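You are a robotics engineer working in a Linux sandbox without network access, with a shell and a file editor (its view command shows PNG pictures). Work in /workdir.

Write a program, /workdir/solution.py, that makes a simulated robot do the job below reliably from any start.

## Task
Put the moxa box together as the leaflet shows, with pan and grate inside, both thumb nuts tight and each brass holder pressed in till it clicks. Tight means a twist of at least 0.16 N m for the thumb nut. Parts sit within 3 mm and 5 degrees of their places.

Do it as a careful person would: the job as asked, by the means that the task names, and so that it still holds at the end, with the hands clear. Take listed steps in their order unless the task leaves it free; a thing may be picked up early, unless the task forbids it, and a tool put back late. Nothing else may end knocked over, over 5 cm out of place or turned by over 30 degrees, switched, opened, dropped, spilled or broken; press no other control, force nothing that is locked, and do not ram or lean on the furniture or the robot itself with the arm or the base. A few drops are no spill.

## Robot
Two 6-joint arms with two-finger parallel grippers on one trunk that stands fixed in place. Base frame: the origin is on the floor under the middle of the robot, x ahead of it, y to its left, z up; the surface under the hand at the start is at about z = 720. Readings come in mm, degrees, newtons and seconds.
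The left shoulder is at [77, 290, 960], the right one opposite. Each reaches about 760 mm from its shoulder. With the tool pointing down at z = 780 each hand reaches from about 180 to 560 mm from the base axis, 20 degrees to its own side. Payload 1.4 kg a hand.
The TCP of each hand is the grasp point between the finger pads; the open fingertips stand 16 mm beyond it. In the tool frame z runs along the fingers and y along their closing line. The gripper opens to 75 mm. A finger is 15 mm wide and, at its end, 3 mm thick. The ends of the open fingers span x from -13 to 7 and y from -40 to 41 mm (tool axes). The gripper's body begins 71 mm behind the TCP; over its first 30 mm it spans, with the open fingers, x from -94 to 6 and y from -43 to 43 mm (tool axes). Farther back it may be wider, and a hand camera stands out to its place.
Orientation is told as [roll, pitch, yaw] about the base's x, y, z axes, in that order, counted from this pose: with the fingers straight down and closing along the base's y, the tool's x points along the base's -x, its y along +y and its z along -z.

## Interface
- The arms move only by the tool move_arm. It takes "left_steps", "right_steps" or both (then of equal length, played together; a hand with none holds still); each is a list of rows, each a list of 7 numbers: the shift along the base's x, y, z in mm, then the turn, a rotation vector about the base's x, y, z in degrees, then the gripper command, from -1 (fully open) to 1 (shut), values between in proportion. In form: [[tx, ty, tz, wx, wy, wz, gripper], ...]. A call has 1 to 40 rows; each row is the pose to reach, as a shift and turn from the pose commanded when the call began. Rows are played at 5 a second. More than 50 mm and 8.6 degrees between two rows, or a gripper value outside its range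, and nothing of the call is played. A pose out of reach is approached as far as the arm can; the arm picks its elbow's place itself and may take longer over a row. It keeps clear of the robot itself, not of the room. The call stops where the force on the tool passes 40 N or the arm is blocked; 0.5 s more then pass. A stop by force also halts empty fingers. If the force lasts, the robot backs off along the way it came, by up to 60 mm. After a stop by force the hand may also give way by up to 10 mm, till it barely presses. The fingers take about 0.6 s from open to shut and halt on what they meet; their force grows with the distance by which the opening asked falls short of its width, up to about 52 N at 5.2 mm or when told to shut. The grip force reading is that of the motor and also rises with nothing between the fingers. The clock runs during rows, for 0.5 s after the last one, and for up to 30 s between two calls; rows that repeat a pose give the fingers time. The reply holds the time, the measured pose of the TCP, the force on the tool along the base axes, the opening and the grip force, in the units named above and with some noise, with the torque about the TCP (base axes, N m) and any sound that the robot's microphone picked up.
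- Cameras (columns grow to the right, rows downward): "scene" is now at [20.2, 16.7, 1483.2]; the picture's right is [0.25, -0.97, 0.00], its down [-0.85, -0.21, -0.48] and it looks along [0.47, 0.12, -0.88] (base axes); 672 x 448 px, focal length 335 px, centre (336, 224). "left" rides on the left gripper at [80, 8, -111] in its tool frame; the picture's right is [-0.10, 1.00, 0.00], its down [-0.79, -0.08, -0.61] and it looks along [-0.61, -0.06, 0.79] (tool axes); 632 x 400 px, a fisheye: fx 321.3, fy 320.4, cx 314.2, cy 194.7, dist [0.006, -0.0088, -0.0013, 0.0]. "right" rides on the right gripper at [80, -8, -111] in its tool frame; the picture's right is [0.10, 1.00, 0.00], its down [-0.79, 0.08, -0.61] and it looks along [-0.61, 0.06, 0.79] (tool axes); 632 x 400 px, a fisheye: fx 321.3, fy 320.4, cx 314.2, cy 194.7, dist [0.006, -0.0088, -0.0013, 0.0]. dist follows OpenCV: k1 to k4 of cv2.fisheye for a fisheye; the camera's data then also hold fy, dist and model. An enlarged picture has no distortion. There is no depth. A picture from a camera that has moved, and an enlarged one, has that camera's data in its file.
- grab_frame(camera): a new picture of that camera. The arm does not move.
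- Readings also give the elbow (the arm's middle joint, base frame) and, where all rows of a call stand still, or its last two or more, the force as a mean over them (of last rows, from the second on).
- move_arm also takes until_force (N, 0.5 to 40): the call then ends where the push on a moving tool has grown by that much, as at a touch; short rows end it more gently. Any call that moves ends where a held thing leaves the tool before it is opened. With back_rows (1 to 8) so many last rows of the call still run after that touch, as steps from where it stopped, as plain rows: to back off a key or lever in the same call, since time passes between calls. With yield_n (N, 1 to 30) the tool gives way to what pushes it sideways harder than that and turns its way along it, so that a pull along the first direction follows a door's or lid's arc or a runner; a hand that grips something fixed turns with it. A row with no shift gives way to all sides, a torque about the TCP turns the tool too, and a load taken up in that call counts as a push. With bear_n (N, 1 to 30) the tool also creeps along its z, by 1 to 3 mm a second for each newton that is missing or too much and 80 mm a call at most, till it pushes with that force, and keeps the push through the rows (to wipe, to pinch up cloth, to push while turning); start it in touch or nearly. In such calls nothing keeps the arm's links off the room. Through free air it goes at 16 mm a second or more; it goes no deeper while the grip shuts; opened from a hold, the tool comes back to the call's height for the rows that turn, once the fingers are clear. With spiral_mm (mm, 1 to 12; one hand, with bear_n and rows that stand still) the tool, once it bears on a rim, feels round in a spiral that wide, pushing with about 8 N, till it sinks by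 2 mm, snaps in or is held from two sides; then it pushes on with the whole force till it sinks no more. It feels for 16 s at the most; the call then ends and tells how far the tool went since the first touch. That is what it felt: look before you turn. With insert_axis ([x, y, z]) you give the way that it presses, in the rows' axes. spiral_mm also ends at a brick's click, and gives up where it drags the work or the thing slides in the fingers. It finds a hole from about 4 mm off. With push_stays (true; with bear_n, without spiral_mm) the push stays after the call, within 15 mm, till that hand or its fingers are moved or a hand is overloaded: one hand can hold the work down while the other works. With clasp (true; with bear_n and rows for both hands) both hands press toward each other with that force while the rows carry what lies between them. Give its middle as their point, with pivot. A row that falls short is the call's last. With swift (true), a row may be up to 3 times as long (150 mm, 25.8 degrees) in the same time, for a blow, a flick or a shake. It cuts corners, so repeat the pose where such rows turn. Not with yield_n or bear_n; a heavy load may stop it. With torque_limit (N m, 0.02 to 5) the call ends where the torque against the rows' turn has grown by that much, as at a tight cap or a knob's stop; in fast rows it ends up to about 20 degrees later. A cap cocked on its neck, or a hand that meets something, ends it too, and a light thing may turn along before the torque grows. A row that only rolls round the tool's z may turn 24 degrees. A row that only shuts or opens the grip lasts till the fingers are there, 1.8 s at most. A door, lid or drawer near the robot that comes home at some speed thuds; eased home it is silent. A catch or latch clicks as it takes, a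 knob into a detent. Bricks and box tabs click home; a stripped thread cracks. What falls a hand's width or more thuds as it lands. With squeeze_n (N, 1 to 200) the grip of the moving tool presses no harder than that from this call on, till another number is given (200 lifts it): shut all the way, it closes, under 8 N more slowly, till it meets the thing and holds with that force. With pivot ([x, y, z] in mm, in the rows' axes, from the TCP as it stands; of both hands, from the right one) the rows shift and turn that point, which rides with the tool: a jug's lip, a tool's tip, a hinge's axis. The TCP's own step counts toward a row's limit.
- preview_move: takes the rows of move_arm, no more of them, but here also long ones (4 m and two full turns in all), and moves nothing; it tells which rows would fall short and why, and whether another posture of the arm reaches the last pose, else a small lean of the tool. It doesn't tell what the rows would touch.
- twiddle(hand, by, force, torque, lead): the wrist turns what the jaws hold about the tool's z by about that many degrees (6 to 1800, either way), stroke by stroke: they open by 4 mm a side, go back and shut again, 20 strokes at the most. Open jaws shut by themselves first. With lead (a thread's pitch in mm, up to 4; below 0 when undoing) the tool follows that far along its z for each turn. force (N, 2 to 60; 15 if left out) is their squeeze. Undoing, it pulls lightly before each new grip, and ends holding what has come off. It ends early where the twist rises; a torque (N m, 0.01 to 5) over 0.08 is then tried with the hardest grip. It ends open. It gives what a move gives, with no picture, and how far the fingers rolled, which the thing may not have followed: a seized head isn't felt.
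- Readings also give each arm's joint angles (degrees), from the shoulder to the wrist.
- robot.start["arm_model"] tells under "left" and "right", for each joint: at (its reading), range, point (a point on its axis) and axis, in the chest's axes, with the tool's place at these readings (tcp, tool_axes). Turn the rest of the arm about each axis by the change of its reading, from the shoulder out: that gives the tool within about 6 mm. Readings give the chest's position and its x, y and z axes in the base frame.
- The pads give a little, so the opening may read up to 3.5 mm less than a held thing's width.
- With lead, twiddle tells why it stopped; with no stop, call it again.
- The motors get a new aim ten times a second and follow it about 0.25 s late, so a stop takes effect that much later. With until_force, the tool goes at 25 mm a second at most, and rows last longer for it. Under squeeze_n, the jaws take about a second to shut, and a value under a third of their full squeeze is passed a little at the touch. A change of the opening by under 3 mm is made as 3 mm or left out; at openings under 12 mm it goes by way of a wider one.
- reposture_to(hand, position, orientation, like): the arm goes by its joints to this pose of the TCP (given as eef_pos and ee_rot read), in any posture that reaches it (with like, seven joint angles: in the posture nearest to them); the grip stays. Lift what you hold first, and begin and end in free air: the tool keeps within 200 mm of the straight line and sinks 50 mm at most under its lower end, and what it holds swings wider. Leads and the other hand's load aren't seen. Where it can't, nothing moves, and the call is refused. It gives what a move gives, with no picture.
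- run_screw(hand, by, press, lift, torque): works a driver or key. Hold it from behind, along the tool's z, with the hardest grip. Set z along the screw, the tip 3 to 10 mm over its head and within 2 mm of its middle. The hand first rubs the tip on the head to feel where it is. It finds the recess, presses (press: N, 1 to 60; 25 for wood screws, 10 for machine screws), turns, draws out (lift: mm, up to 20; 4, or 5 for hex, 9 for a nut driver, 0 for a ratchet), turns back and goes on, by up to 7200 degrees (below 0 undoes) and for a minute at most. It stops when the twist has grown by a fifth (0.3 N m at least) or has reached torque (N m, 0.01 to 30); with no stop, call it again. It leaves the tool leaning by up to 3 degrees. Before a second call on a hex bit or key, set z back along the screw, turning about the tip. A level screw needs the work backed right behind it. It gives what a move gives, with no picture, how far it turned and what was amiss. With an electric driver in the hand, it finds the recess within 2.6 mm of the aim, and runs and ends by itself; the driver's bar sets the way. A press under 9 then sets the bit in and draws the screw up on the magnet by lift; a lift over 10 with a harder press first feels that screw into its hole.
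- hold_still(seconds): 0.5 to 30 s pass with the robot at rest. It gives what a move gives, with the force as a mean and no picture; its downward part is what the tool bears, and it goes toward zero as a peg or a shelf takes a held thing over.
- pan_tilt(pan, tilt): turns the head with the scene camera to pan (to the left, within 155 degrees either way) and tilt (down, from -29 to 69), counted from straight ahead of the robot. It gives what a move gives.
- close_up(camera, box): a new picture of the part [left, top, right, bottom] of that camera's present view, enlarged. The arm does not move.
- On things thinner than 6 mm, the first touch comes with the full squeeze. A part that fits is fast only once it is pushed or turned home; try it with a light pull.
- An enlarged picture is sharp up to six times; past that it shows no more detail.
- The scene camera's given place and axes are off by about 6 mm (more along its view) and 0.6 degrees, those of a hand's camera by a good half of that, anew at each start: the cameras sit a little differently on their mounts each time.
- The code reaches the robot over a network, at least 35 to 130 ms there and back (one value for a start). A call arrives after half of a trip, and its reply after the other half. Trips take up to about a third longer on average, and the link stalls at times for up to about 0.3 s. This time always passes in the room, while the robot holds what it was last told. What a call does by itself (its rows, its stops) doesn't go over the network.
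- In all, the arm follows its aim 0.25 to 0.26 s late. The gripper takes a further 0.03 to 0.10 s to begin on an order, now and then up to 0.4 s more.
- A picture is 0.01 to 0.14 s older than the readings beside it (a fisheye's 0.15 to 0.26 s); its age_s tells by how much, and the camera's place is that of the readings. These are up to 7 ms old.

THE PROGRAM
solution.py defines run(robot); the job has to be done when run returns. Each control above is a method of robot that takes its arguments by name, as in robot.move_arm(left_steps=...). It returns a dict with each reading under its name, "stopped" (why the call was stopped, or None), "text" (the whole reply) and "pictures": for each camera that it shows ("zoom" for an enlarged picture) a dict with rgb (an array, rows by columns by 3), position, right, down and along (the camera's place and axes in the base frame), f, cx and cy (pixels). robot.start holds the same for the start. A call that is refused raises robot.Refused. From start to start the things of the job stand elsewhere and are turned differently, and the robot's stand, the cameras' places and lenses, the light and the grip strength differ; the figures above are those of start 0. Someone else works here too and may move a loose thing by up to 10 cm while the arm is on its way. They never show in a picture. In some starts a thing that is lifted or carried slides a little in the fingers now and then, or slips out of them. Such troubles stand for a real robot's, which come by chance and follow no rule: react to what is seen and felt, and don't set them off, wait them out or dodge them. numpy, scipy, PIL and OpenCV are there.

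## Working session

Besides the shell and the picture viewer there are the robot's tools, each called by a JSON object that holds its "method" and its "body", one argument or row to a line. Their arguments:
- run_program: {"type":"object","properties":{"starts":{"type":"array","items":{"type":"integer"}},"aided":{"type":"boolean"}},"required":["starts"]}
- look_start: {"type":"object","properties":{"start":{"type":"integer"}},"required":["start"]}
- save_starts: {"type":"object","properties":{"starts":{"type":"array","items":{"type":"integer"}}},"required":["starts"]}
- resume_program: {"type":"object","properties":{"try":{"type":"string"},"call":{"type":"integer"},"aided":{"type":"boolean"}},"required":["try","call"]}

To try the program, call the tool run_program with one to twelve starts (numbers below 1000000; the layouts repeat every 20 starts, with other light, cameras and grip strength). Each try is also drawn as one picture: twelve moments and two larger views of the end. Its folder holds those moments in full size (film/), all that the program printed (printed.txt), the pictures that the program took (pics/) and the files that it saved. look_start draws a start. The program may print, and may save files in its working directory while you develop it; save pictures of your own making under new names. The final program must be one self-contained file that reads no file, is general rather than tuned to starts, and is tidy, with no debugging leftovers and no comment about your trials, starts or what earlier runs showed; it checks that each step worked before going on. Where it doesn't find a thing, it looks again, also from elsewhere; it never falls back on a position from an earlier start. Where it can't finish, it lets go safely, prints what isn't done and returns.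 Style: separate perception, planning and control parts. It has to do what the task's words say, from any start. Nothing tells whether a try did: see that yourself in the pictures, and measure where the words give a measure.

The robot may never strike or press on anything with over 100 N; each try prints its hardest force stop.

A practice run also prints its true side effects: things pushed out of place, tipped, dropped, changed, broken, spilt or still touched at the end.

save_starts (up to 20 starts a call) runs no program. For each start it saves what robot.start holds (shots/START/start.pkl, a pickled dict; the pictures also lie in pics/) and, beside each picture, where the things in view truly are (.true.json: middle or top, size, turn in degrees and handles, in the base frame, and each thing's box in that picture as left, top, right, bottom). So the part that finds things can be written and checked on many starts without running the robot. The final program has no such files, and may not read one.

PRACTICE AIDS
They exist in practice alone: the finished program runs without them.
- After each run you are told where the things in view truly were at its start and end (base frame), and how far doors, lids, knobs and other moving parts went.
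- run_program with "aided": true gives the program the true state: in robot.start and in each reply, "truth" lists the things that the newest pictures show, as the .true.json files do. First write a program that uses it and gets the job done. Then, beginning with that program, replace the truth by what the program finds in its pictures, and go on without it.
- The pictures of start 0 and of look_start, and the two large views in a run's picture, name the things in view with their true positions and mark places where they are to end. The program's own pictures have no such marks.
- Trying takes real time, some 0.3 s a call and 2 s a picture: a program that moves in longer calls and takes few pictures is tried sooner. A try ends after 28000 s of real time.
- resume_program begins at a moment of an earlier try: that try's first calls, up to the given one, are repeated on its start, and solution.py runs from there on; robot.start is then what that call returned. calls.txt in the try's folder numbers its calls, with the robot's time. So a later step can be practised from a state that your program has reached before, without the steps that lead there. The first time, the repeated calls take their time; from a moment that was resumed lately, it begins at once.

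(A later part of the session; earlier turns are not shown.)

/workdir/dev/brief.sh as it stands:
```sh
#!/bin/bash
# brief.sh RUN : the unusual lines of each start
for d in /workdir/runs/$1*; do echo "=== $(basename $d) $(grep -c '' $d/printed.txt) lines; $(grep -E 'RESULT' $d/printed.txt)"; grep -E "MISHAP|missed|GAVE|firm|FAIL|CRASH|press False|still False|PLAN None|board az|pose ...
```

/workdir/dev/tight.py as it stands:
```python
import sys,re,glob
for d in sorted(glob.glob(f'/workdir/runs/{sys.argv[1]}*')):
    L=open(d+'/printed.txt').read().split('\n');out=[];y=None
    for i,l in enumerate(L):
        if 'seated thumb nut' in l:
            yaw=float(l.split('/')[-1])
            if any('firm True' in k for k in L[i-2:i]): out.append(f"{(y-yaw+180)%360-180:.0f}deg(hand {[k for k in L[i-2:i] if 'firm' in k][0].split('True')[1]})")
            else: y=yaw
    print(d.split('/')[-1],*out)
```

{"method": "run_program", "body": {
  "starts": [24,25,27,28,29,34,35,36,39,37],
  "aided": true
}}

```text
start 24: the program ran to its end; ended at 1383 s after 668 calls; force stops 0; side effects: none; picture: runs/027_start24/film.png
truly, at the start (base frame, mm): ash pan middle [388.0, 240.0, 743.0], turned -90.0 degrees; ember grate middle [393.0, 400.0, 743.0], turned -90.0 degrees; moxa box lid middle [543.0, 300.0, 752.0], turned -90.0 degrees; moxa stick middle [478.0, -155.0, 779.0], turned -90.0 degrees; moxa stick middle [478.0, -218.0, 779.0], turned -90.0 degrees; moxa stick middle [478.0, -281.0, 779.0], turned -90.0 degrees; moxa stick middle [478.0, -344.0, 779.0], turned -90.0 degrees; thumb nut middle [432.0, 63.0, 743.0], turned 109.0 degrees; thumb nut middle [362.0, 12.0, 743.0], turned -115.0 degrees; brass holder middle [378.0, -279.0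, 750.0], turned 115.0 degrees; brass holder middle [261.0, -279.0, 736.0], turned 50.0 degrees; brass holder middle [534.0, -243.0, 750.0], turned 175.0 degrees; brass holder middle [348.0, -375.0, 750.0], turned 64.0 degrees; moxa box work board middle [488.0, 50.0, 736.0], turned -90.0 degrees; moxa box middle [568.0, 50.0, 775.0], turned -90.0 degrees
truly, at the end (base frame, mm): moxa box lid middle [566.0, 51.0, 812.0], turned -90.0 degrees; moxa stick middle [600.0, 10.0, 835.0], turned -78.0 degrees; moxa stick middle [600.0, 90.0, 835.0], turned -58.0 degrees; moxa stick middle [533.0, 90.0, 835.0], turned -41.0 degrees; moxa stick middle [533.0, 10.0, 835.0], turned -52.0 degrees; thumb nut middle [568.0, 129.0, 813.0], turned 102.0 degrees; thumb nut middle [567.0, -29.0, 813.0], turned -142.0 degrees; brass holder middle [599.0, 11.0, 802.0], turned 144.0 degrees; brass holder middle [533.0, 91.0, 802.0], turned -129.0 degrees; brass holder middle [533.0, 11.0, 802.0], turned -128.0 degrees; brass holder middle [599.0, 91.0, 802.0], turned 53.0 degrees
 yaw -90.0/-90.0
[648 t1345] settle [ 0.4  0.2 -0.3] [ 0.3 -0.2  0.1] lag [ 0.2  0.1  0.2 -0.2 -0.  -0.1]
[653 t1357] pose True rest [ 0.2  0.5 -0.1] [0.   0.06 0.22]
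[653 t1357] held moxa stick OK m0.81 n78 moved [0.1 0.2 2. ] [ 0.6 -0.4  0.1] err[ 1.8 -0.   0.7] tilt 0.4/0 yaw -52.5/-52.0
[654 t1357] held moxa stick OK m0.80 n171 moved [ 0.1  0.3 -0.1] [0. 0. 0.] err[1.9 0.2 0.7] tilt 0.4/0 yaw -52.5/-52.0
[657 t1367] settle [ 0.3 -0.5 -1. ] [-0.2 -0.2 -0. ] lag [ 0.2 -0.3 -0.4 -0.   0.1 -0.1]
[660 t1373] lower short 1.7 [ 0.  -2.3]
[664 t1378] pose True rest [0.2 0.3 0.5] [ 0.05 -0.    0.22]
[665 t1378] seated moxa stick OK m0.87 n159 moved [-0.4  0.3 -1.6] [-0.2  0.5  0. ] err[ 1.5  0.4 -0.6] tilt 0.5/0 yaw -90.0/-52.0
[666 t1383] FILLED moxa stick
[666 t1383] CHECKPOINT 12
[668 t1383] still True moxa stick [597.   7. 836.] 0.93
[668 t1383] still True moxa stick [597.  87. 836.] 0.92
[668 t1383] still True moxa stick [531.  86. 836.] 0.86
[668 t1383] still True moxa stick [531.   6. 836.] 0.85
[668 t1383] LAST LOOK True
[668 t1383] RESULT [1, 1, 1, 1, 1, 1, 1, 1, 1, 1, 1, 1, 1]

start 25: the program ran to its end; ended at 215 s after 153 calls; force stops 0; side effects: none; picture: runs/027_start25/film.png
truly, at the start (base frame, mm): ash pan middle [388.0, 340.0, 743.0], turned -90.0 degrees; ember grate middle [393.0, 500.0, 743.0], turned -90.0 degrees; moxa box lid middle [543.0, 400.0, 752.0], turned -90.0 degrees; moxa stick middle [478.0, -55.0, 779.0], turned -90.0 degrees; moxa stick middle [478.0, -118.0, 779.0], turned -90.0 degrees; moxa stick middle [478.0, -181.0, 779.0], turned -90.0 degrees; moxa stick middle [478.0, -244.0, 779.0], turned -90.0 degrees; thumb nut middle [358.0, 112.0, 743.0], turned 59.0 degrees; thumb nut middle [307.0, 172.0, 729.0], turned 169.0 degrees; brass holder middle [534.0, -2.0, 750.0], turned -143.0 degrees; brass holder middle [413.0, -185.0, 750.0], turned 102.0 degrees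; brass holder middle [292.0, -103.0, 736.0], turned -165.0 degrees; brass holder middle [300.0, -281.0, 736.0], turned -2.0 degrees; moxa box work board middle [488.0, 150.0, 736.0], turned -90.0 degrees; moxa box middle [568.0, 150.0, 775.0], turned -90.0 degrees
truly, at the end (base frame, mm): ash pan middle [567.0, 149.0, 751.0], turned -90.0 degrees; ember grate middle [569.0, 149.0, 771.0], turned -90.0 degrees; moxa box lid middle [568.0, 150.0, 812.0], turned -90.0 degrees; moxa stick middle [478.0, -55.0, 779.0], turned -90.0 degrees; moxa stick middle [478.0, -118.0, 779.0], turned -90.0 degrees; moxa stick middle [478.0, -181.0, 779.0], turned -90.0 degrees; moxa stick middle [478.0, -244.0, 779.0], turned -90.0 degrees; thumb nut middle [358.0, 112.0, 743.0], turned 59.0 degrees; thumb nut middle [568.0, 71.0, 819.0], turned 92.0 degrees; brass holder middle [534.0, -2.0, 750.0], turned -143.0 degrees; brass holder middle [413.0, -185.0, 750.0], turned 102.0 degrees; brass holder middle [292.0, -103.0, 736.0], turned -165.0 degrees; brass holder middle [300.0, -281.0, 736.0], turned -2.0 degrees; moxa box middle [568.0, 150.0, 775.0], turned -90.0 degrees; moxa box work board middle [488.0, 150.0, 736.0], turned -90.0 degrees; moxa box leaflet middle [898.0, 158.0, 853.0], turned -91.0 degrees
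  File "/workdir/dev/harness.py", line 50, in g
    r=f(*a,**k);after(r,*a,**k);return r
                ~~~~~^^^^^^^^^^
  File "/workdir/dev/harness.py", line 72, in <lambda>
    wrap_(lib,'to_turn',lambda r,*a:say('TURN',r[0] and show(r[0]),round(deg(r[1]))))
                                                        ~~~~^^^^^^
  File "/workdir/dev/u14.py", line 22, in show
    return f"{w.arm.side[0]} {w.part.shape.name[-6:]} {w.part.middle[:2].round()} t{deg(w.part.tilt):.0f} g{w.grip.cost:.1f} pick {f(w.pick.tool)} c{w.pick.cost:.1f}+{w.pick.crowding:.1f} -> {'seat' if w.seat else 'board'} {f(w.drop.tool)} c{w.drop.cost:.1f}+{w.drop.crowding:.1f} bend{deg(w.arm.linkage.solve(w.drop.tool)[2]-Linkage.KINK):.0f}"
                                                                                                                                                                                                                                                                                                  ~~~~~~~~~~~~~~~~~~~~~~~~~~~~~~~~^^^
TypeError: 'NoneType' object is not subscriptable

start 27: the program ran to its end; ended at 1236 s after 619 calls; force stops 0; side effects: none; picture: runs/027_start27/film.png
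truly, at the start (base frame, mm): ash pan middle [388.0, 340.0, 743.0], turned -90.0 degrees; ember grate middle [393.0, 500.0, 743.0], turned -90.0 degrees; moxa box lid middle [543.0, 400.0, 752.0], turned -90.0 degrees; moxa stick middle [478.0, -55.0, 779.0], turned -90.0 degrees; moxa stick middle [478.0, -118.0, 779.0], turned -90.0 degrees; moxa stick middle [478.0, -181.0, 779.0], turned -90.0 degrees; moxa stick middle [478.0, -244.0, 779.0], turned -90.0 degrees; thumb nut middle [434.0, 231.0, 743.0], turned 41.0 degrees; thumb nut middle [442.0, 137.0, 743.0], turned -157.0 degrees; brass holder middle [316.0, 12.0, 736.0], turned -19.0 degrees; brass holder middle [598.0, -147.0, 750.0], turned -51.0 degrees; brass holder middle [337.0, -56.0, 750.0], turned 37.0 degrees; brass holder middle [415.0, -242.0, 750.0], turned -62.0 degrees; moxa box work board middle [488.0, 150.0, 736.0], turned -90.0 degrees; moxa box middle [568.0, 150.0, 775.0], turned -90.0 degrees
truly, at the end (base frame, mm): moxa box lid middle [566.0, 152.0, 812.0], turned -90.0 degrees; moxa stick middle [600.0, 111.0, 835.0], turned -68.0 degrees; moxa stick middle [600.0, 191.0, 835.0], turned -63.0 degrees; moxa stick middle [534.0, 192.0, 835.0], turned -57.0 degrees; moxa stick middle [533.0, 112.0, 835.0], turned -50.0 degrees; thumb nut middle [567.0, 71.0, 813.0], turned -9.0 degrees; thumb nut middle [568.0, 229.0, 813.0], turned -158.0 degrees; brass holder middle [533.0, 192.0, 802.0], turned -17.0 degrees; brass holder middle [599.0, 192.0, 802.0], turned -37.0 degrees; brass holder middle [533.0, 112.0, 802.0], turned 82.0 degrees; brass holder middle [599.0, 112.0, 802.0], turned -31.0 degrees
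/-90.0
[599 t1199] settle [0.6 0.2 0.4] [ 0.2 -0.1 -0. ] lag [ 0.1  0.3  0.1 -0.2 -0.2 -0.1]
[604 t1211] pose True rest [-0.5 -1.2 -0.1] [-0.01  0.27  0.2 ]
[604 t1211] held moxa stick OK m0.79 n88 moved [1.1 1.  1. ] [ 0.9 -0.8 -0. ] err[ 1.1 -1.5  0.7] tilt 0.8/1 yaw -49.0/-49.0
[605 t1211] held moxa stick OK m0.84 n155 moved [-0.3 -0.1  0.2] [ 0.2 -0.2 -0. ] err[ 0.8 -1.6  0.9] tilt 1.0/1 yaw -49.0/-49.0
[608 t1221] settle [-0.2  0.6 -0.2] [ 0.1 -0.1  0. ] lag [ 0.2  0.3  0.1 -0.1 -0.2 -0.1]
[611 t1226] lower short -0.6 [-0.2 -2.4]
[615 t1231] pose True rest [-0.8 -0.9 -0.1] [0.05 0.21 0.24]
[616 t1231] seated moxa stick OK m0.86 n170 moved [-0.5 -0.  -0.5] [-0.2  0.3 -0. ] err[ 1.7 -2.   0.4] tilt 0.4/0 yaw -89.9/-50.0
[617 t1236] FILLED moxa stick
[617 t1236] CHECKPOINT 12
[619 t1236] still True moxa stick [602. 113. 836.] 0.92
[619 t1236] still True moxa stick [601. 193. 836.] 0.91
[619 t1236] still True moxa stick [535. 193. 836.] 0.93
[619 t1236] still True moxa stick [536. 113. 836.] 0.87
[619 t1236] LAST LOOK True
[619 t1236] RESULT [1, 1, 1, 1, 1, 1, 1, 1, 1, 1, 1, 1, 1]

start 28: the program ran to its end; ended at 1779 s after 1388 calls; force stops 0; side effects: none; picture: runs/027_start28/film.png
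truly, at the start (base frame, mm): ash pan middle [388.0, 340.0, 743.0], turned -90.0 degrees; ember grate middle [393.0, 500.0, 743.0], turned -90.0 degrees; moxa box lid middle [543.0, 400.0, 752.0], turned -90.0 degrees; moxa stick middle [478.0, -55.0, 779.0], turned -90.0 degrees; moxa stick middle [478.0, -118.0, 779.0], turned -90.0 degrees; moxa stick middle [478.0, -181.0, 779.0], turned -90.0 degrees; moxa stick middle [478.0, -244.0, 779.0], turned -90.0 degrees; thumb nut middle [438.0, 244.0, 743.0], turned -176.0 degrees; thumb nut middle [374.0, 197.0, 743.0], turned -126.0 degrees; brass holder middle [334.0, 88.0, 750.0], turned -87.0 degrees; brass holder middle [553.0, 17.0, 750.0], turned 160.0 degrees; brass holder middle [403.0, -61.0, 750.0], turned 145.0 degrees; brass holder middle [311.0, -284.0, 736.0], turned -48.0 degrees; moxa box work board middle [488.0, 150.0, 736.0], turned -90.0 degrees; moxa box middle [568.0, 150.0, 775.0], turned -90.0 degrees
truly, at the end (base frame, mm): moxa box lid middle [567.0, 151.0, 812.0], turned -90.0 degrees; moxa stick middle [600.0, 111.0, 835.0], turned -59.0 degrees; moxa stick middle [531.0, -5.0, 779.0], turned -94.0 degrees; moxa stick middle [600.0, 190.0, 835.0], turned -4.0 degrees; moxa stick middle [534.0, 191.0, 835.0], turned -59.0 degrees; thumb nut middle [569.0, 229.0, 813.0], turned 163.0 degrees; thumb nut middle [568.0, 71.0, 813.0], turned -157.0 degrees; brass holder middle [533.0, 111.0, 802.0], turned -79.0 degrees; brass holder middle [600.0, 191.0, 802.0], turned 123.0 degrees; brass holder middle [599.0, 111.0, 802.0], turned -172.0 degrees; brass holder middle [534.0, 191.0, 802.0], turned 66.0 degrees
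]
[1295 t1718] pose True rest [-0.2 -0.1  0.1] [-0.01 -0.09 -0.1 ]
[1303 t1722] pose True rest [-0.7  0.4  0.2] [ 0.05 -0.1  -0.05]
[1310 t1727] pose True rest [ 0.7  0.3 -0.5] [0.01 0.02 0.18]
[1316 t1730] pose True rest [ 0.2 -0.   0.4] [-0.01  0.04  0.27]
[1321 t1735] PLAN None
[1321 t1735] MISHAP no moxa stick is found where a hand can take it
[1332 t1735] survey 0 []
[1334 t1741] pose True rest [-0.7  0.4  0.1] [-0.06  0.1  -0.08]
[1340 t1745] pose True rest [-0.5  0.2 -0.3] [ 0.02 -0.08  0.05]
[1346 t1748] pose True rest [ 0.2  0.  -0.3] [-0.06 -0.01 -0.03]
[1353 t1752] pose True rest [0.4 0.1 0.1] [ 0.06  0.21 -0.08]
[1361 t1761] pose True rest [-0.4 -0.2  0.2] [-0.03 -0.06 -0.18]
[1369 t1766] pose True rest [-0.4  0.1  0.3] [ 0.03 -0.16 -0.17]
[1377 t1771] pose True rest [ 0.5  0.1 -0.4] [-0.01  0.05  0.16]
[1383 t1774] pose True rest [0.1 0.1 0.2] [-0.03  0.01  0.28]
[1388 t1779] PLAN None
[1388 t1779] MISHAP no moxa stick is found where a hand can take it
[1388 t1779] GAVE UP moxa stick
[1388 t1779] CHECKPOINT 12
[1388 t1779] RESULT [1, 1, 1, 1, 1, 1, 1, 1, 1, 1, 1, 1, 0]

start 29: the program ran to its end; ended at 1208 s after 562 calls; force stops 0; side effects: none; picture: runs/027_start29/film.png
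truly, at the start (base frame, mm): ash pan middle [388.0, 340.0, 743.0], turned -90.0 degrees; ember grate middle [393.0, 500.0, 743.0], turned -90.0 degrees; moxa box lid middle [543.0, 400.0, 752.0], turned -90.0 degrees; moxa stick middle [478.0, -55.0, 779.0], turned -90.0 degrees; moxa stick middle [478.0, -118.0, 779.0], turned -90.0 degrees; moxa stick middle [478.0, -181.0, 779.0], turned -90.0 degrees; moxa stick middle [478.0, -244.0, 779.0], turned -90.0 degrees; thumb nut middle [420.0, 239.0, 743.0], turned 2.0 degrees; thumb nut middle [443.0, 137.0, 743.0], turned 149.0 degrees; brass holder middle [383.0, -15.0, 750.0], turned 136.0 degrees; brass holder middle [455.0, 67.0, 750.0], turned 157.0 degrees; brass holder middle [341.0, -156.0, 750.0], turned 25.0 degrees; brass holder middle [426.0, -271.0, 750.0], turned -89.0 degrees; moxa box work board middle [488.0, 150.0, 736.0], turned -90.0 degrees; moxa box middle [568.0, 150.0, 775.0], turned -90.0 degrees
truly, at the end (base frame, mm): moxa box lid middle [566.0, 152.0, 812.0], turned -90.0 degrees; moxa stick middle [599.0, 112.0, 835.0], turned -59.0 degrees; moxa stick middle [599.0, 192.0, 835.0], turned -58.0 degrees; moxa stick middle [533.0, 192.0, 835.0], turned -60.0 degrees; moxa stick middle [533.0, 112.0, 835.0], turned -52.0 degrees; thumb nut middle [567.0, 71.0, 813.0], turned -27.0 degrees; thumb nut middle [567.0, 229.0, 813.0], turned 145.0 degrees; brass holder middle [599.0, 112.0, 802.0], turned 165.0 degrees; brass holder middle [599.0, 192.0, 802.0], turned 177.0 degrees; brass holder middle [533.0, 192.0, 802.0], turned 69.0 degrees; brass holder middle [533.0, 112.0, 802.0], turned -37.0 degrees
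aw -90.0/-90.0
[542 t1169] settle [-0.4  1.   1. ] [ 0.1 -0.1  0.1] lag [ 0.3  0.1  0.2 -0.  -0.2  0. ]
[547 t1182] pose True rest [ 0.5 -1.   0.4] [0.   0.13 0.2 ]
[547 t1182] held moxa stick OK m0.79 n92 moved [1.4 0.9 1.2] [ 0.2 -0.8 -0.6] err[ 2.4 -1.4  1.6] tilt 1.0/2 yaw -50.6/-51.0
[547 t1182] held moxa stick OK m0.79 n92 moved [-0. -0.  0.] [-0. -0. -0.] err[ 2.4 -1.4  1.6] tilt 1.0/2 yaw -50.6/-51.0
[550 t1192] settle [-1.5 -0.4 -2.3] [-0.1  0.2  0.2] lag [ 0.2  0.4 -0.1  0.1 -0.1 -0.1]
[554 t1198] lower short -0.7 [-1.  -1.3]
[558 t1203] pose True rest [ 0.3 -0.7  0.2] [0.01 0.14 0.25]
[559 t1203] seated moxa stick OK m0.90 n179 moved [ 0.3  0.1 -0.4] [-0.3  0.4 -0. ] err[ 2.5 -1.8  0.6] tilt 0.5/0 yaw -90.1/-52.0
[560 t1208] FILLED moxa stick
[560 t1208] CHECKPOINT 12
[562 t1208] still True moxa stick [599. 115. 836.] 0.9
[562 t1208] still True moxa stick [599. 195. 836.] 0.87
[562 t1208] still True moxa stick [533. 194. 836.] 0.89
[562 t1208] still True moxa stick [533. 114. 836.] 0.84
[562 t1208] LAST LOOK True
[562 t1208] RESULT [1, 1, 1, 1, 1, 1, 1, 1, 1, 1, 1, 1, 1]

start 34: the program ran to its end; ended at 1153 s after 583 calls; force stops 0; side effects: none; picture: runs/027_start34/film.png
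truly, at the start (base frame, mm): ash pan middle [310.0, 265.0, 740.0], turned 173.0 degrees; ember grate middle [393.0, 550.0, 743.0], turned -90.0 degrees; moxa box lid middle [543.0, 450.0, 752.0], turned -90.0 degrees; moxa stick middle [478.0, -5.0, 779.0], turned -90.0 degrees; moxa stick middle [478.0, -68.0, 779.0], turned -90.0 degrees; moxa stick middle [478.0, -131.0, 779.0], turned -90.0 degrees; moxa stick middle [478.0, -194.0, 779.0], turned -90.0 degrees; thumb nut middle [426.0, 221.0, 743.0], turned -100.0 degrees; thumb nut middle [379.0, 163.0, 743.0], turned -69.0 degrees; brass holder middle [411.0, -138.0, 750.0], turned -97.0 degrees; brass holder middle [417.0, 52.0, 750.0], turned -120.0 degrees; brass holder middle [382.0, -59.0, 750.0], turned -149.0 degrees; brass holder middle [289.0, -190.0, 736.0], turned -174.0 degrees; moxa box work board middle [488.0, 200.0, 736.0], turned -90.0 degrees; moxa box middle [568.0, 200.0, 775.0], turned -90.0 degrees
truly, at the end (base frame, mm): moxa box lid middle [566.0, 202.0, 812.0], turned -90.0 degrees; moxa stick middle [599.0, 162.0, 835.0], turned -71.0 degrees; moxa stick middle [600.0, 241.0, 835.0], turned -44.0 degrees; moxa stick middle [534.0, 241.0, 835.0], turned -61.0 degrees; moxa stick middle [533.0, 162.0, 835.0], turned -56.0 degrees; thumb nut middle [568.0, 279.0, 813.0], turned -122.0 degrees; thumb nut middle [567.0, 121.0, 813.0], turned -84.0 degrees; brass holder middle [533.0, 162.0, 802.0], turned -56.0 degrees; brass holder middle [599.0, 161.0, 802.0], turned -99.0 degrees; brass holder middle [599.0, 241.0, 802.0], turned -94.0 degrees; brass holder middle [533.0, 242.0, 802.0], turned -125.0 degrees
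565 t1122] settle [-0.3 -1.2  4.2] [-0.3 -0.2  0.2] lag [ 0.1  0.2 -0.2  0.1 -0.1 -0.3]
[571 t1135] pose True rest [-0.5 -1.5 -0.2] [ 0.16 -0.25 -0.28]
[571 t1135] held moxa stick OK m0.71 n70 moved [ 0.8 -0.2  6.3] [-0.4 -1.4 -0. ] err[ 0.1 -1.6  0.3] tilt 1.9/1 yaw -54.6/-55.0
[571 t1135] held moxa stick OK m0.70 n71 moved [ 0.3 -0.1 -0.1] [ 0.1  0.3 -0. ] err[ 0.4 -1.7  0.2] tilt 1.6/1 yaw -54.7/-55.0
[572 t1138] settle [-0.  -0.   0.5] [-0.1 -0.   0. ] lag [ 0.1  0.3  0.1 -0.2 -0.2 -0.1]
[575 t1144] lower short -1.5 [-0.5  1.3]
[579 t1148] pose True rest [-0.6 -1.2 -0.5] [ 0.15 -0.2  -0.17]
[580 t1148] seated moxa stick OK m0.81 n163 moved [-1.3  0.6 -1.4] [ 0.3  0.3 -0. ] err[ 1.  -1.4 -0.4] tilt 0.4/0 yaw -89.9/-56.0
[581 t1153] FILLED moxa stick
[581 t1153] CHECKPOINT 12
[583 t1153] still True moxa stick [594. 159. 836.] 0.92
[583 t1153] still True moxa stick [594. 239. 836.] 0.91
[583 t1153] still True moxa stick [528. 238. 836.] 0.88
[583 t1153] still True moxa stick [528. 158. 836.] 0.86
[583 t1153] LAST LOOK True
[583 t1153] RESULT [1, 1, 1, 1, 1, 1, 1, 1, 1, 1, 1, 1, 1]

start 35: the program ran to its end; ended at 1263 s after 599 calls; force stops 0; side effects: none; picture: runs/027_start35/film.png
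truly, at the start (base frame, mm): ash pan middle [388.0, 340.0, 743.0], turned -90.0 degrees; ember grate middle [393.0, 500.0, 743.0], turned -90.0 degrees; moxa box lid middle [543.0, 400.0, 752.0], turned -90.0 degrees; moxa stick middle [478.0, -55.0, 779.0], turned -90.0 degrees; moxa stick middle [478.0, -118.0, 779.0], turned -90.0 degrees; moxa stick middle [478.0, -181.0, 779.0], turned -90.0 degrees; moxa stick middle [478.0, -244.0, 779.0], turned -90.0 degrees; thumb nut middle [431.0, 185.0, 743.0], turned 77.0 degrees; thumb nut middle [331.0, 204.0, 743.0], turned 55.0 degrees; brass holder middle [344.0, 62.0, 750.0], turned 38.0 degrees; brass holder middle [530.0, -215.0, 750.0], turned -68.0 degrees; brass holder middle [552.0, 12.0, 750.0], turned -85.0 degrees; brass holder middle [362.0, -253.0, 750.0], turned 155.0 degrees; moxa box work board middle [488.0, 150.0, 736.0], turned -90.0 degrees; moxa box middle [568.0, 150.0, 775.0], turned -90.0 degrees
truly, at the end (base frame, mm): moxa box lid middle [566.0, 152.0, 812.0], turned -90.0 degrees; moxa stick middle [600.0, 112.0, 835.0], turned -63.0 degrees; moxa stick middle [599.0, 192.0, 835.0], turned -61.0 degrees; moxa stick middle [534.0, 192.0, 835.0], turned -57.0 degrees; moxa stick middle [533.0, 112.0, 835.0], turned -61.0 degrees; thumb nut middle [567.0, 230.0, 813.0], turned 70.0 degrees; thumb nut middle [567.0, 72.0, 813.0], turned -13.0 degrees; brass holder middle [599.0, 112.0, 802.0], turned 55.0 degrees; brass holder middle [533.0, 112.0, 802.0], turned -124.0 degrees; brass holder middle [599.0, 192.0, 802.0], turned -128.0 degrees; brass holder middle [533.0, 192.0, 802.0], turned -172.0 degrees
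90.0
[579 t1225] settle [ 0.1 -0.4  0.5] [ 0.2 -0.2 -0.1] lag [ 0.1  0.3  0.1 -0.2 -0.2 -0.1]
[584 t1238] pose True rest [ 0.4 -0.9  0.6] [0.06 0.11 0.17]
[584 t1238] held moxa stick OK m0.82 n74 moved [-0.6 -0.8  2.3] [ 0.8 -1.2 -0.2] err[ 0.2 -2.7  1.4] tilt 1.4/1 yaw -60.4/-60.0
[585 t1238] held moxa stick OK m0.84 n132 moved [ 0.7  0.8 -0.4] [-0.6  0.7 -0. ] err[ 1.  -1.9  1. ] tilt 0.4/1 yaw -60.4/-60.0
[588 t1248] settle [-0.4  0.4  2.6] [ 0.   0.1 -0.2] lag [ 0.2 -0.2  0.4 -0.1 -0.1 -0.1]
[591 t1253] lower short -0.7 [-0.6 -1.3]
[595 t1258] pose True rest [ 0.5 -1.1  0.4] [0.08 0.06 0.17]
[596 t1258] seated moxa stick OK m0.88 n177 moved [ 0.1  0.5 -0.7] [-0.2  0.3 -0. ] err[ 2.  -1.6  0.3] tilt 0.3/0 yaw -90.0/-61.0
[597 t1263] FILLED moxa stick
[597 t1263] CHECKPOINT 12
[599 t1263] still True moxa stick [601. 103. 836.] 0.92
[599 t1263] still True moxa stick [600. 183. 836.] 0.92
[599 t1263] still True moxa stick [534. 182. 836.] 0.9
[599 t1263] still True moxa stick [535. 102. 836.] 0.87
[599 t1263] LAST LOOK True
[599 t1263] RESULT [1, 1, 1, 1, 1, 1, 1, 1, 1, 1, 1, 1, 1]

start 36: the program ran to its end; ended at 1168 s after 570 calls; force stops 0; side effects: none; picture: runs/027_start36/film.png
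truly, at the start (base frame, mm): ash pan middle [388.0, 390.0, 743.0], turned -90.0 degrees; ember grate middle [393.0, 550.0, 743.0], turned -90.0 degrees; moxa box lid middle [543.0, 450.0, 752.0], turned -90.0 degrees; moxa stick middle [478.0, -5.0, 779.0], turned -90.0 degrees; moxa stick middle [478.0, -68.0, 779.0], turned -90.0 degrees; moxa stick middle [478.0, -131.0, 779.0], turned -90.0 degrees; moxa stick middle [478.0, -194.0, 779.0], turned -90.0 degrees; thumb nut middle [385.0, 210.0, 743.0], turned 108.0 degrees; thumb nut middle [290.0, 246.0, 729.0], turned 116.0 degrees; brass holder middle [567.0, -186.0, 750.0], turned 43.0 degrees; brass holder middle [440.0, -81.0, 750.0], turned -90.0 degrees; brass holder middle [532.0, 18.0, 750.0], turned -96.0 degrees; brass holder middle [346.0, -204.0, 750.0], turned -35.0 degrees; moxa box work board middle [488.0, 200.0, 736.0], turned -90.0 degrees; moxa box middle [568.0, 200.0, 775.0], turned -90.0 degrees
truly, at the end (base frame, mm): moxa box lid middle [568.0, 199.0, 812.0], turned -89.0 degrees; moxa stick middle [601.0, 159.0, 835.0], turned -68.0 degrees; moxa stick middle [600.0, 239.0, 835.0], turned -50.0 degrees; moxa stick middle [535.0, 239.0, 835.0], turned -43.0 degrees; moxa stick middle [535.0, 159.0, 835.0], turned -57.0 degrees; thumb nut middle [567.0, 278.0, 813.0], turned 108.0 degrees; thumb nut middle [567.0, 120.0, 813.0], turned -169.0 degrees; brass holder middle [535.0, 159.0, 802.0], turned 22.0 degrees; brass holder middle [601.0, 159.0, 802.0], turned -99.0 degrees; brass holder middle [600.0, 239.0, 802.0], turned -110.0 degrees; brass holder middle [534.0, 239.0, 802.0], turned 23.0 degrees
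.0
[552 t1134] settle [-0.  -0.2 -0.1] [-0.2 -0.   0.1] lag [ 0.1  0.2  0.7 -0.4 -0.1 -0.1]
[557 t1147] pose True rest [ 0.1 -0.6  0.2] [ 0.05  0.06 -0.19]
[557 t1147] held moxa stick OK m0.78 n72 moved [-2.4  0.5  2.2] [-0.7 -2.1  0.3] err[-1.2  1.6  0.9] tilt 2.6/1 yaw -55.7/-57.0
[557 t1147] held moxa stick OK m0.78 n72 moved [-0.1  0.   0. ] [-0.  -0.1 -0. ] err[-1.2  1.6  0.9] tilt 2.7/1 yaw -55.7/-57.0
[559 t1153] settle [ 0.1 -0.2  0.8] [ 0.2 -0.1 -0.3] lag [ 0.1  0.1  0.4 -0.3 -0.2 -0.3]
[562 t1158] lower short -0.9 [-1.5 -0.4]
[566 t1164] pose True rest [ 0.3 -0.4  0.1] [ 0.04  0.03 -0.19]
[567 t1164] seated moxa stick OK m0.85 n161 moved [ 0.4  0.2 -0.9] [ 0.1  0.3 -0. ] err[0.4 1.2 0.1] tilt 0.3/0 yaw -90.1/-57.0
[568 t1168] FILLED moxa stick
[568 t1168] CHECKPOINT 12
[570 t1168] still True moxa stick [596. 155. 836.] 0.9
[570 t1168] still True moxa stick [597. 235. 836.] 0.89
[570 t1168] still True moxa stick [531. 235. 836.] 0.86
[570 t1168] still True moxa stick [530. 155. 836.] 0.86
[570 t1168] LAST LOOK True
[570 t1168] RESULT [1, 1, 1, 1, 1, 1, 1, 1, 1, 1, 1, 1, 1]

start 39: the program ran to its end; ended at 1155 s after 542 calls; force stops 0; side effects: none; picture: runs/027_start39/film.png
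truly, at the start (base frame, mm): ash pan middle [388.0, 290.0, 743.0], turned -90.0 degrees; ember grate middle [393.0, 450.0, 743.0], turned -90.0 degrees; moxa box lid middle [543.0, 350.0, 752.0], turned -90.0 degrees; moxa stick middle [478.0, -105.0, 779.0], turned -90.0 degrees; moxa stick middle [478.0, -168.0, 779.0], turned -90.0 degrees; moxa stick middle [478.0, -231.0, 779.0], turned -90.0 degrees; moxa stick middle [478.0, -294.0, 779.0], turned -90.0 degrees; thumb nut middle [433.0, 122.0, 743.0], turned 140.0 degrees; thumb nut middle [347.0, 77.0, 743.0], turned -40.0 degrees; brass holder middle [307.0, -91.0, 736.0], turned -110.0 degrees; brass holder middle [393.0, -55.0, 750.0], turned -3.0 degrees; brass holder middle [456.0, 18.0, 750.0], turned 97.0 degrees; brass holder middle [290.0, -311.0, 736.0], turned 22.0 degrees; moxa box work board middle [488.0, 100.0, 736.0], turned -90.0 degrees; moxa box middle [568.0, 100.0, 775.0], turned -90.0 degrees
truly, at the end (base frame, mm): ember grate middle [568.0, 101.0, 771.0], turned -91.0 degrees; moxa box lid middle [566.0, 101.0, 812.0], turned -90.0 degrees; moxa stick middle [599.0, 61.0, 835.0], turned -75.0 degrees; moxa stick middle [600.0, 141.0, 835.0], turned -58.0 degrees; moxa stick middle [534.0, 142.0, 835.0], turned -60.0 degrees; moxa stick middle [533.0, 61.0, 835.0], turned -63.0 degrees; thumb nut middle [568.0, 179.0, 813.0], turned 136.0 degrees; thumb nut middle [567.0, 21.0, 813.0], turned -66.0 degrees; brass holder middle [599.0, 61.0, 802.0], turned -97.0 degrees; brass holder middle [534.0, 142.0, 802.0], turned 20.0 degrees; brass holder middle [600.0, 141.0, 802.0], turned 117.0 degrees; brass holder middle [533.0, 62.0, 802.0], turned 72.0 degrees
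.0
[523 t1117] settle [-0.1 -0.1  0.9] [ 0.2 -0.1 -0. ] lag [ 0.1  0.2  0.4 -0.4 -0.1 -0.2]
[528 t1130] pose True rest [ 0.1  0.5 -0.6] [ 0.06 -0.02  0.48]
[528 t1130] held moxa stick OK m0.77 n90 moved [ 0.1 -0.3  1.4] [ 0.2 -0.7  0. ] err[ 3.1 -0.7  0.3] tilt 0.6/1 yaw -61.8/-62.0
[528 t1130] held moxa stick OK m0.77 n90 moved [-0.1 -0.   0. ] [ 0.  -0.1  0. ] err[ 3.1 -0.8  0.3] tilt 0.7/1 yaw -61.8/-62.0
[531 t1140] settle [0.6 1.5 2.6] [ 0.3 -0.3  0.1] lag [ 0.1 -0.2  1.1 -1.   0.  -0.1]
[534 t1145] lower short -2.2 [-0.9 -0.9]
[538 t1150] pose True rest [-0.1  0.3 -0.8] [ 0.08 -0.    0.53]
[539 t1150] seated moxa stick OK m0.90 n177 moved [ 0.8  0.6 -1.8] [-0.1  0.4  0. ] err[ 3.4 -0.6 -0.8] tilt 0.4/0 yaw -90.1/-63.0
[540 t1155] FILLED moxa stick
[540 t1155] CHECKPOINT 12
[542 t1155] still True moxa stick [600.  49. 836.] 0.92
[542 t1155] still True moxa stick [600. 129. 836.] 0.87
[542 t1155] still True moxa stick [534. 130. 836.] 0.9
[542 t1155] still True moxa stick [534.  50. 836.] 0.82
[542 t1155] LAST LOOK True
[542 t1155] RESULT [1, 1, 1, 1, 1, 1, 1, 1, 1, 1, 1, 1, 1]

start 37: the program ran to its end; ended at 1381 s after 682 calls; force stops 0; side effects: none; picture: runs/027_start37/film.png
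truly, at the start (base frame, mm): ash pan middle [388.0, 240.0, 743.0], turned -90.0 degrees; ember grate middle [393.0, 400.0, 743.0], turned -90.0 degrees; moxa box lid middle [543.0, 300.0, 752.0], turned -90.0 degrees; moxa stick middle [478.0, -155.0, 779.0], turned -90.0 degrees; moxa stick middle [478.0, -218.0, 779.0], turned -90.0 degrees; moxa stick middle [478.0, -281.0, 779.0], turned -90.0 degrees; moxa stick middle [478.0, -344.0, 779.0], turned -90.0 degrees; thumb nut middle [301.0, 16.0, 732.0], turned -75.0 degrees; thumb nut middle [314.0, 105.0, 729.0], turned 171.0 degrees; brass holder middle [288.0, -162.0, 734.0], turned 92.0 degrees; brass holder middle [391.0, -175.0, 750.0], turned -111.0 degrees; brass holder middle [427.0, -67.0, 750.0], turned 168.0 degrees; brass holder middle [336.0, -358.0, 750.0], turned 124.0 degrees; moxa box work board middle [488.0, 50.0, 736.0], turned -90.0 degrees; moxa box middle [568.0, 50.0, 775.0], turned -90.0 degrees
truly, at the end (base frame, mm): moxa box lid middle [567.0, 50.0, 812.0], turned -90.0 degrees; moxa stick middle [599.0, 10.0, 835.0], turned -80.0 degrees; moxa stick middle [600.0, 90.0, 835.0], turned -57.0 degrees; moxa stick middle [534.0, 90.0, 835.0], turned -46.0 degrees; moxa stick middle [534.0, 10.0, 835.0], turned -50.0 degrees; thumb nut middle [568.0, 129.0, 813.0], turned 73.0 degrees; thumb nut middle [568.0, -29.0, 813.0], turned 121.0 degrees; brass holder middle [533.0, 10.0, 802.0], turned -39.0 degrees; brass holder middle [600.0, 90.0, 802.0], turned -83.0 degrees; brass holder middle [599.0, 10.0, 802.0], turned 162.0 degrees; brass holder middle [534.0, 90.0, 802.0], turned 111.0 degrees
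0.0
[663 t1348] settle [-0.3 -0.3  0.4] [-0.2 -0.   0. ] lag [ 0.1  0.3  0.1 -0.2 -0.2 -0.1]
[669 t1361] pose True rest [-0.4  0.7  0.4] [0.01 0.05 0.23]
[669 t1361] held moxa stick OK m0.76 n88 moved [0.2 0.2 0.2] [ 0.6 -0.5  0.1] err[ 1.5 -0.5  0.8] tilt 1.1/1 yaw -50.4/-50.0
[670 t1361] held moxa stick OK m0.80 n152 moved [-0.4 -0.   0.3] [ 0.1 -0.4 -0. ] err[ 1.2 -0.6  1.2] tilt 1.4/1 yaw -50.4/-50.0
[671 t1365] settle [-0.1  0.3  0.4] [-0.1 -0.   0.1] lag [ 0.1  0.3  0.1 -0.2 -0.2 -0.1]
[674 t1370] lower short -1.2 [-1.1 -0.7]
[678 t1375] pose True rest [-0.2  0.2  0.4] [-0.05  0.07  0.13]
[679 t1375] seated moxa stick OK m0.85 n174 moved [-0.1 -0.2 -1. ] [-0.2  0.5  0. ] err[ 0.9 -0.3 -0. ] tilt 0.5/0 yaw -90.1/-50.0
[680 t1380] FILLED moxa stick
[680 t1380] CHECKPOINT 12
[682 t1380] still True moxa stick [599.  -2. 836.] 0.89
[682 t1380] still True moxa stick [599.  78. 836.] 0.88
[682 t1380] still True moxa stick [533.  78. 836.] 0.85
[682 t1380] still True moxa stick [533.  -2. 836.] 0.79
[682 t1380] LAST LOOK True
[682 t1380] RESULT [1, 1, 1, 1, 1, 1, 1, 1, 1, 1, 1, 1, 1]
```

```bash
cd /workdir; sed -i 's/bend{deg(w.arm.linkage.solve(w.drop.tool)\[2\]-Linkage.KINK):.0f}/bend{deg(w.arm.model.rough_joints(w.drop.tool)[2]-Linkage.KINK):.0f}/' dev/u14.py; bash dev/brief.sh 027 | awk '{k=$0; sub(/^\[[0-9]+ t[0-9]+\] /,"",k); if (c[FILENAME k s]++<2) print; if ($1=="===") s=$2}' | cut -c1-150; python3 dev/tight.py 027
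```

```text
=== 027_start24 240 lines; [668 t1383] RESULT [1, 1, 1, 1, 1, 1, 1, 1, 1, 1, 1, 1, 1]
[232 t475] firm True 33 0.33
[329 t760] firm True 27 0.39
[386 t855] MISHAP the right arm was stopped: stopped in row 9 (right hand): the held thing left the tool; the commanded pose is now the measured one
[435 t935] PLAN l holder [ 258. -283.] t180 g0.3 pick az-65 ln50 c0.0+0.4 -> board az-90 ln-35 c3.8+0.5 bend90
[519 t1103] PLAN r holder [ 536. -249.] t79 g1.1 pick az-10 ln14 c0.0+0.2 -> board az60 ln16 c3.5+0.4 bend45
[522 t1117] MISHAP the brass holder lies otherwise than it seemed
=== 027_start25 87 lines; 
[153 t214] CRASH Traceback (most recent call last):
TypeError: 'NoneType' object is not subscriptable
=== 027_start27 239 lines; [619 t1236] RESULT [1, 1, 1, 1, 1, 1, 1, 1, 1, 1, 1, 1, 1]
[228 t455] firm True 36 0.34
[319 t724] firm True 18 0.34
[391 t843] missed [1.1 0.1] next [-1.  -0.5]
[446 t932] missed [-0.3 -0.3] next [1. 1.]
=== 027_start28 358 lines; [1388 t1779] RESULT [1, 1, 1, 1, 1, 1, 1, 1, 1, 1, 1, 1, 0]
[222 t458] firm True 36 0.34
[313 t729] firm True 15 0.33
[379 t841] missed [2.  0.2] next [-1.  0.]
[385 t852] missed [ 2.  -1.6] next [0.5 1. ]
[413 t904] MISHAP the left arm was stopped: stopped in row 5 (left hand): the held thing left the tool; the commanded pose is now the measured one
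[540 t1136] MISHAP the left arm was stopped: stopped in row 12 (left hand): the held thing left the tool; the commanded pose is now the measured one
[587 t1212] pose False rest [ 0.1 -0.1 -0. ] [0.02 0.06 0.  ]
[672 t1298] PLAN None
[672 t1298] MISHAP no moxa stick is found where a hand can take it
[739 t1342] PLAN None
[739 t1342] MISHAP no moxa stick is found where a hand can take it
[1388 t1779] GAVE UP moxa stick
   call 540 t1136.5 measured one
=== 027_start29 241 lines; [562 t1208] RESULT [1, 1, 1, 1, 1, 1, 1, 1, 1, 1, 1, 1, 1]
[200 t431] firm True 24 0.34
[282 t686] firm False 15 0.07
[289 t706] firm True 9 0.35
[372 t851] missed [0.6 1.3] next [-0.5 -1. ]
[378 t862] missed [-1.5 -0.7] next [ 1.  -0.5]
[383 t870] missed [ 0.7 -1.5] next [-1.  1.]
[422 t952] press False 27.7
[433 t974] MISHAP the left fingers met something on their way down
=== 027_start34 227 lines; [583 t1153] RESULT [1, 1, 1, 1, 1, 1, 1, 1, 1, 1, 1, 1, 1]
[209 t421] firm False 15 0.08
[223 t450] firm True 30 0.39
[244 t477] MISHAP the thumb nut isn't in the fingers as it should be
[336 t748] firm True 9 0.35
[542 t1086] missed [ 3.5 -0. ] next [-1.  0.]
[561 t1112] pose False rest [-0.1 -0.1 -0. ] [-0.    0.   -0.02]
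=== 027_start35 267 lines; [599 t1263] RESULT [1, 1, 1, 1, 1, 1, 1, 1, 1, 1, 1, 1, 1]
[145 t215] MISHAP the left fingers met something on their way down
[220 t465] firm True 30 0.37
[303 t717] firm False 15 0.02
[313 t740] firm True 18 0.39
[370 t838] missed [0.9 0.3] next [-1.  -0.5]
[377 t850] missed [ 0.9 -0.3] next [-0.5  1.5]
[410 t910] missed [0.2 0.6] next [-0.5 -1. ]
[417 t923] missed [ 1.6 -0.6] next [-1.5  0.5]
[455 t1000] missed [-0.1  0.2] next [ 1. -1.]
[461 t1011] missed [4.  2.1] next [-1. -1.]
[467 t1022] missed [-0.6  0.8] next [1.5 1. ]
[473 t1033] missed [5. 3.] next [-2.   0.5]
=== 027_start36 229 lines; [570 t1168] RESULT [1, 1, 1, 1, 1, 1, 1, 1, 1, 1, 1, 1, 1]
[151 t210] missed [0.7 0. ] next [-1.  -0.5]
[156 t217] missed [-1.  -0.7] next [0.  1.5]
[228 t462] firm True 30 0.36
[317 t733] firm True 12 0.36
[410 t895] missed [1.2 0.8] next [-1.  -0.5]
[549 t1128] pose False rest [-0.1 -0.   0. ] [-0.02 -0.04 -0.04]
=== 027_start37 264 lines; [682 t1380] RESULT [1, 1, 1, 1, 1, 1, 1, 1, 1, 1, 1, 1, 1]
[53 t47] find pan FAIL m0.05 n120 moved [-1.   3.7  0.2] [-0.5 -0.2  0.7] err[-28.6  52.7   0.4] tilt 0.8/0 yaw -94.1/-89.0
[53 t47] MISHAP the pan isn't where it was
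[142 t182] PLAN l mb nut [311.  92.] t1 g0.7 pick az-0 ln16 c0.1+0.3 -> board az-30 ln15 c0.2+0.4 bend83
[273 t548] firm True 33 0.38
[286 t558] PLAN l mb nut [298.   2.] t87 g0.8 pick az14 ln-3 c0.1+0.2 -> board az90 ln-9 c3.7+0.4 bend112
[392 t875] firm True 18 0.46
[423 t923] missed [2.4 1.4] next [-1.  0.]
[502 t1053] PLAN r holder [ 287. -175.] t82 g0.7 pick az-2 ln-18 c0.0+0.5 -> board az90 ln-19 c3.7+0.5 bend96
[545 t1138] missed [0.6 1.5] next [ 0. -1.]
[551 t1149] missed [2.2 1.4] next [-1.   0.5]
=== 027_start39 224 lines; [542 t1155] RESULT [1, 1, 1, 1, 1, 1, 1, 1, 1, 1, 1, 1, 1]
[211 t448] firm True 33 0.34
[238 t488] missed [ 0.2 -0.1] next [-1.  1.]
[299 t709] firm False 15 0.07
[306 t728] firm True 9 0.36
[335 t774] missed [ 0.4 -0.2] next [-1.   0.5]
027_start24 20deg(hand  33 0.33) 20deg(hand  27 0.39)
027_start25
027_start27 21deg(hand  36 0.34) 13deg(hand  18 0.34)
027_start28 17deg(hand  36 0.34) 14deg(hand  15 0.33)
027_start29 23deg(hand  24 0.34) 17deg(hand  9 0.35)
027_start34 26deg(hand  30 0.39) 14deg(hand  9 0.35)
027_start35 22deg(hand  30 0.37) 19deg(hand  18 0.39)
027_start36 16deg(hand  30 0.36) 14deg(hand  12 0.36)
027_start37 18deg(hand  33 0.38) 17deg(hand  18 0.46)
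027_start39 27deg(hand  33 0.34) 16deg(hand  9 0.36)
```

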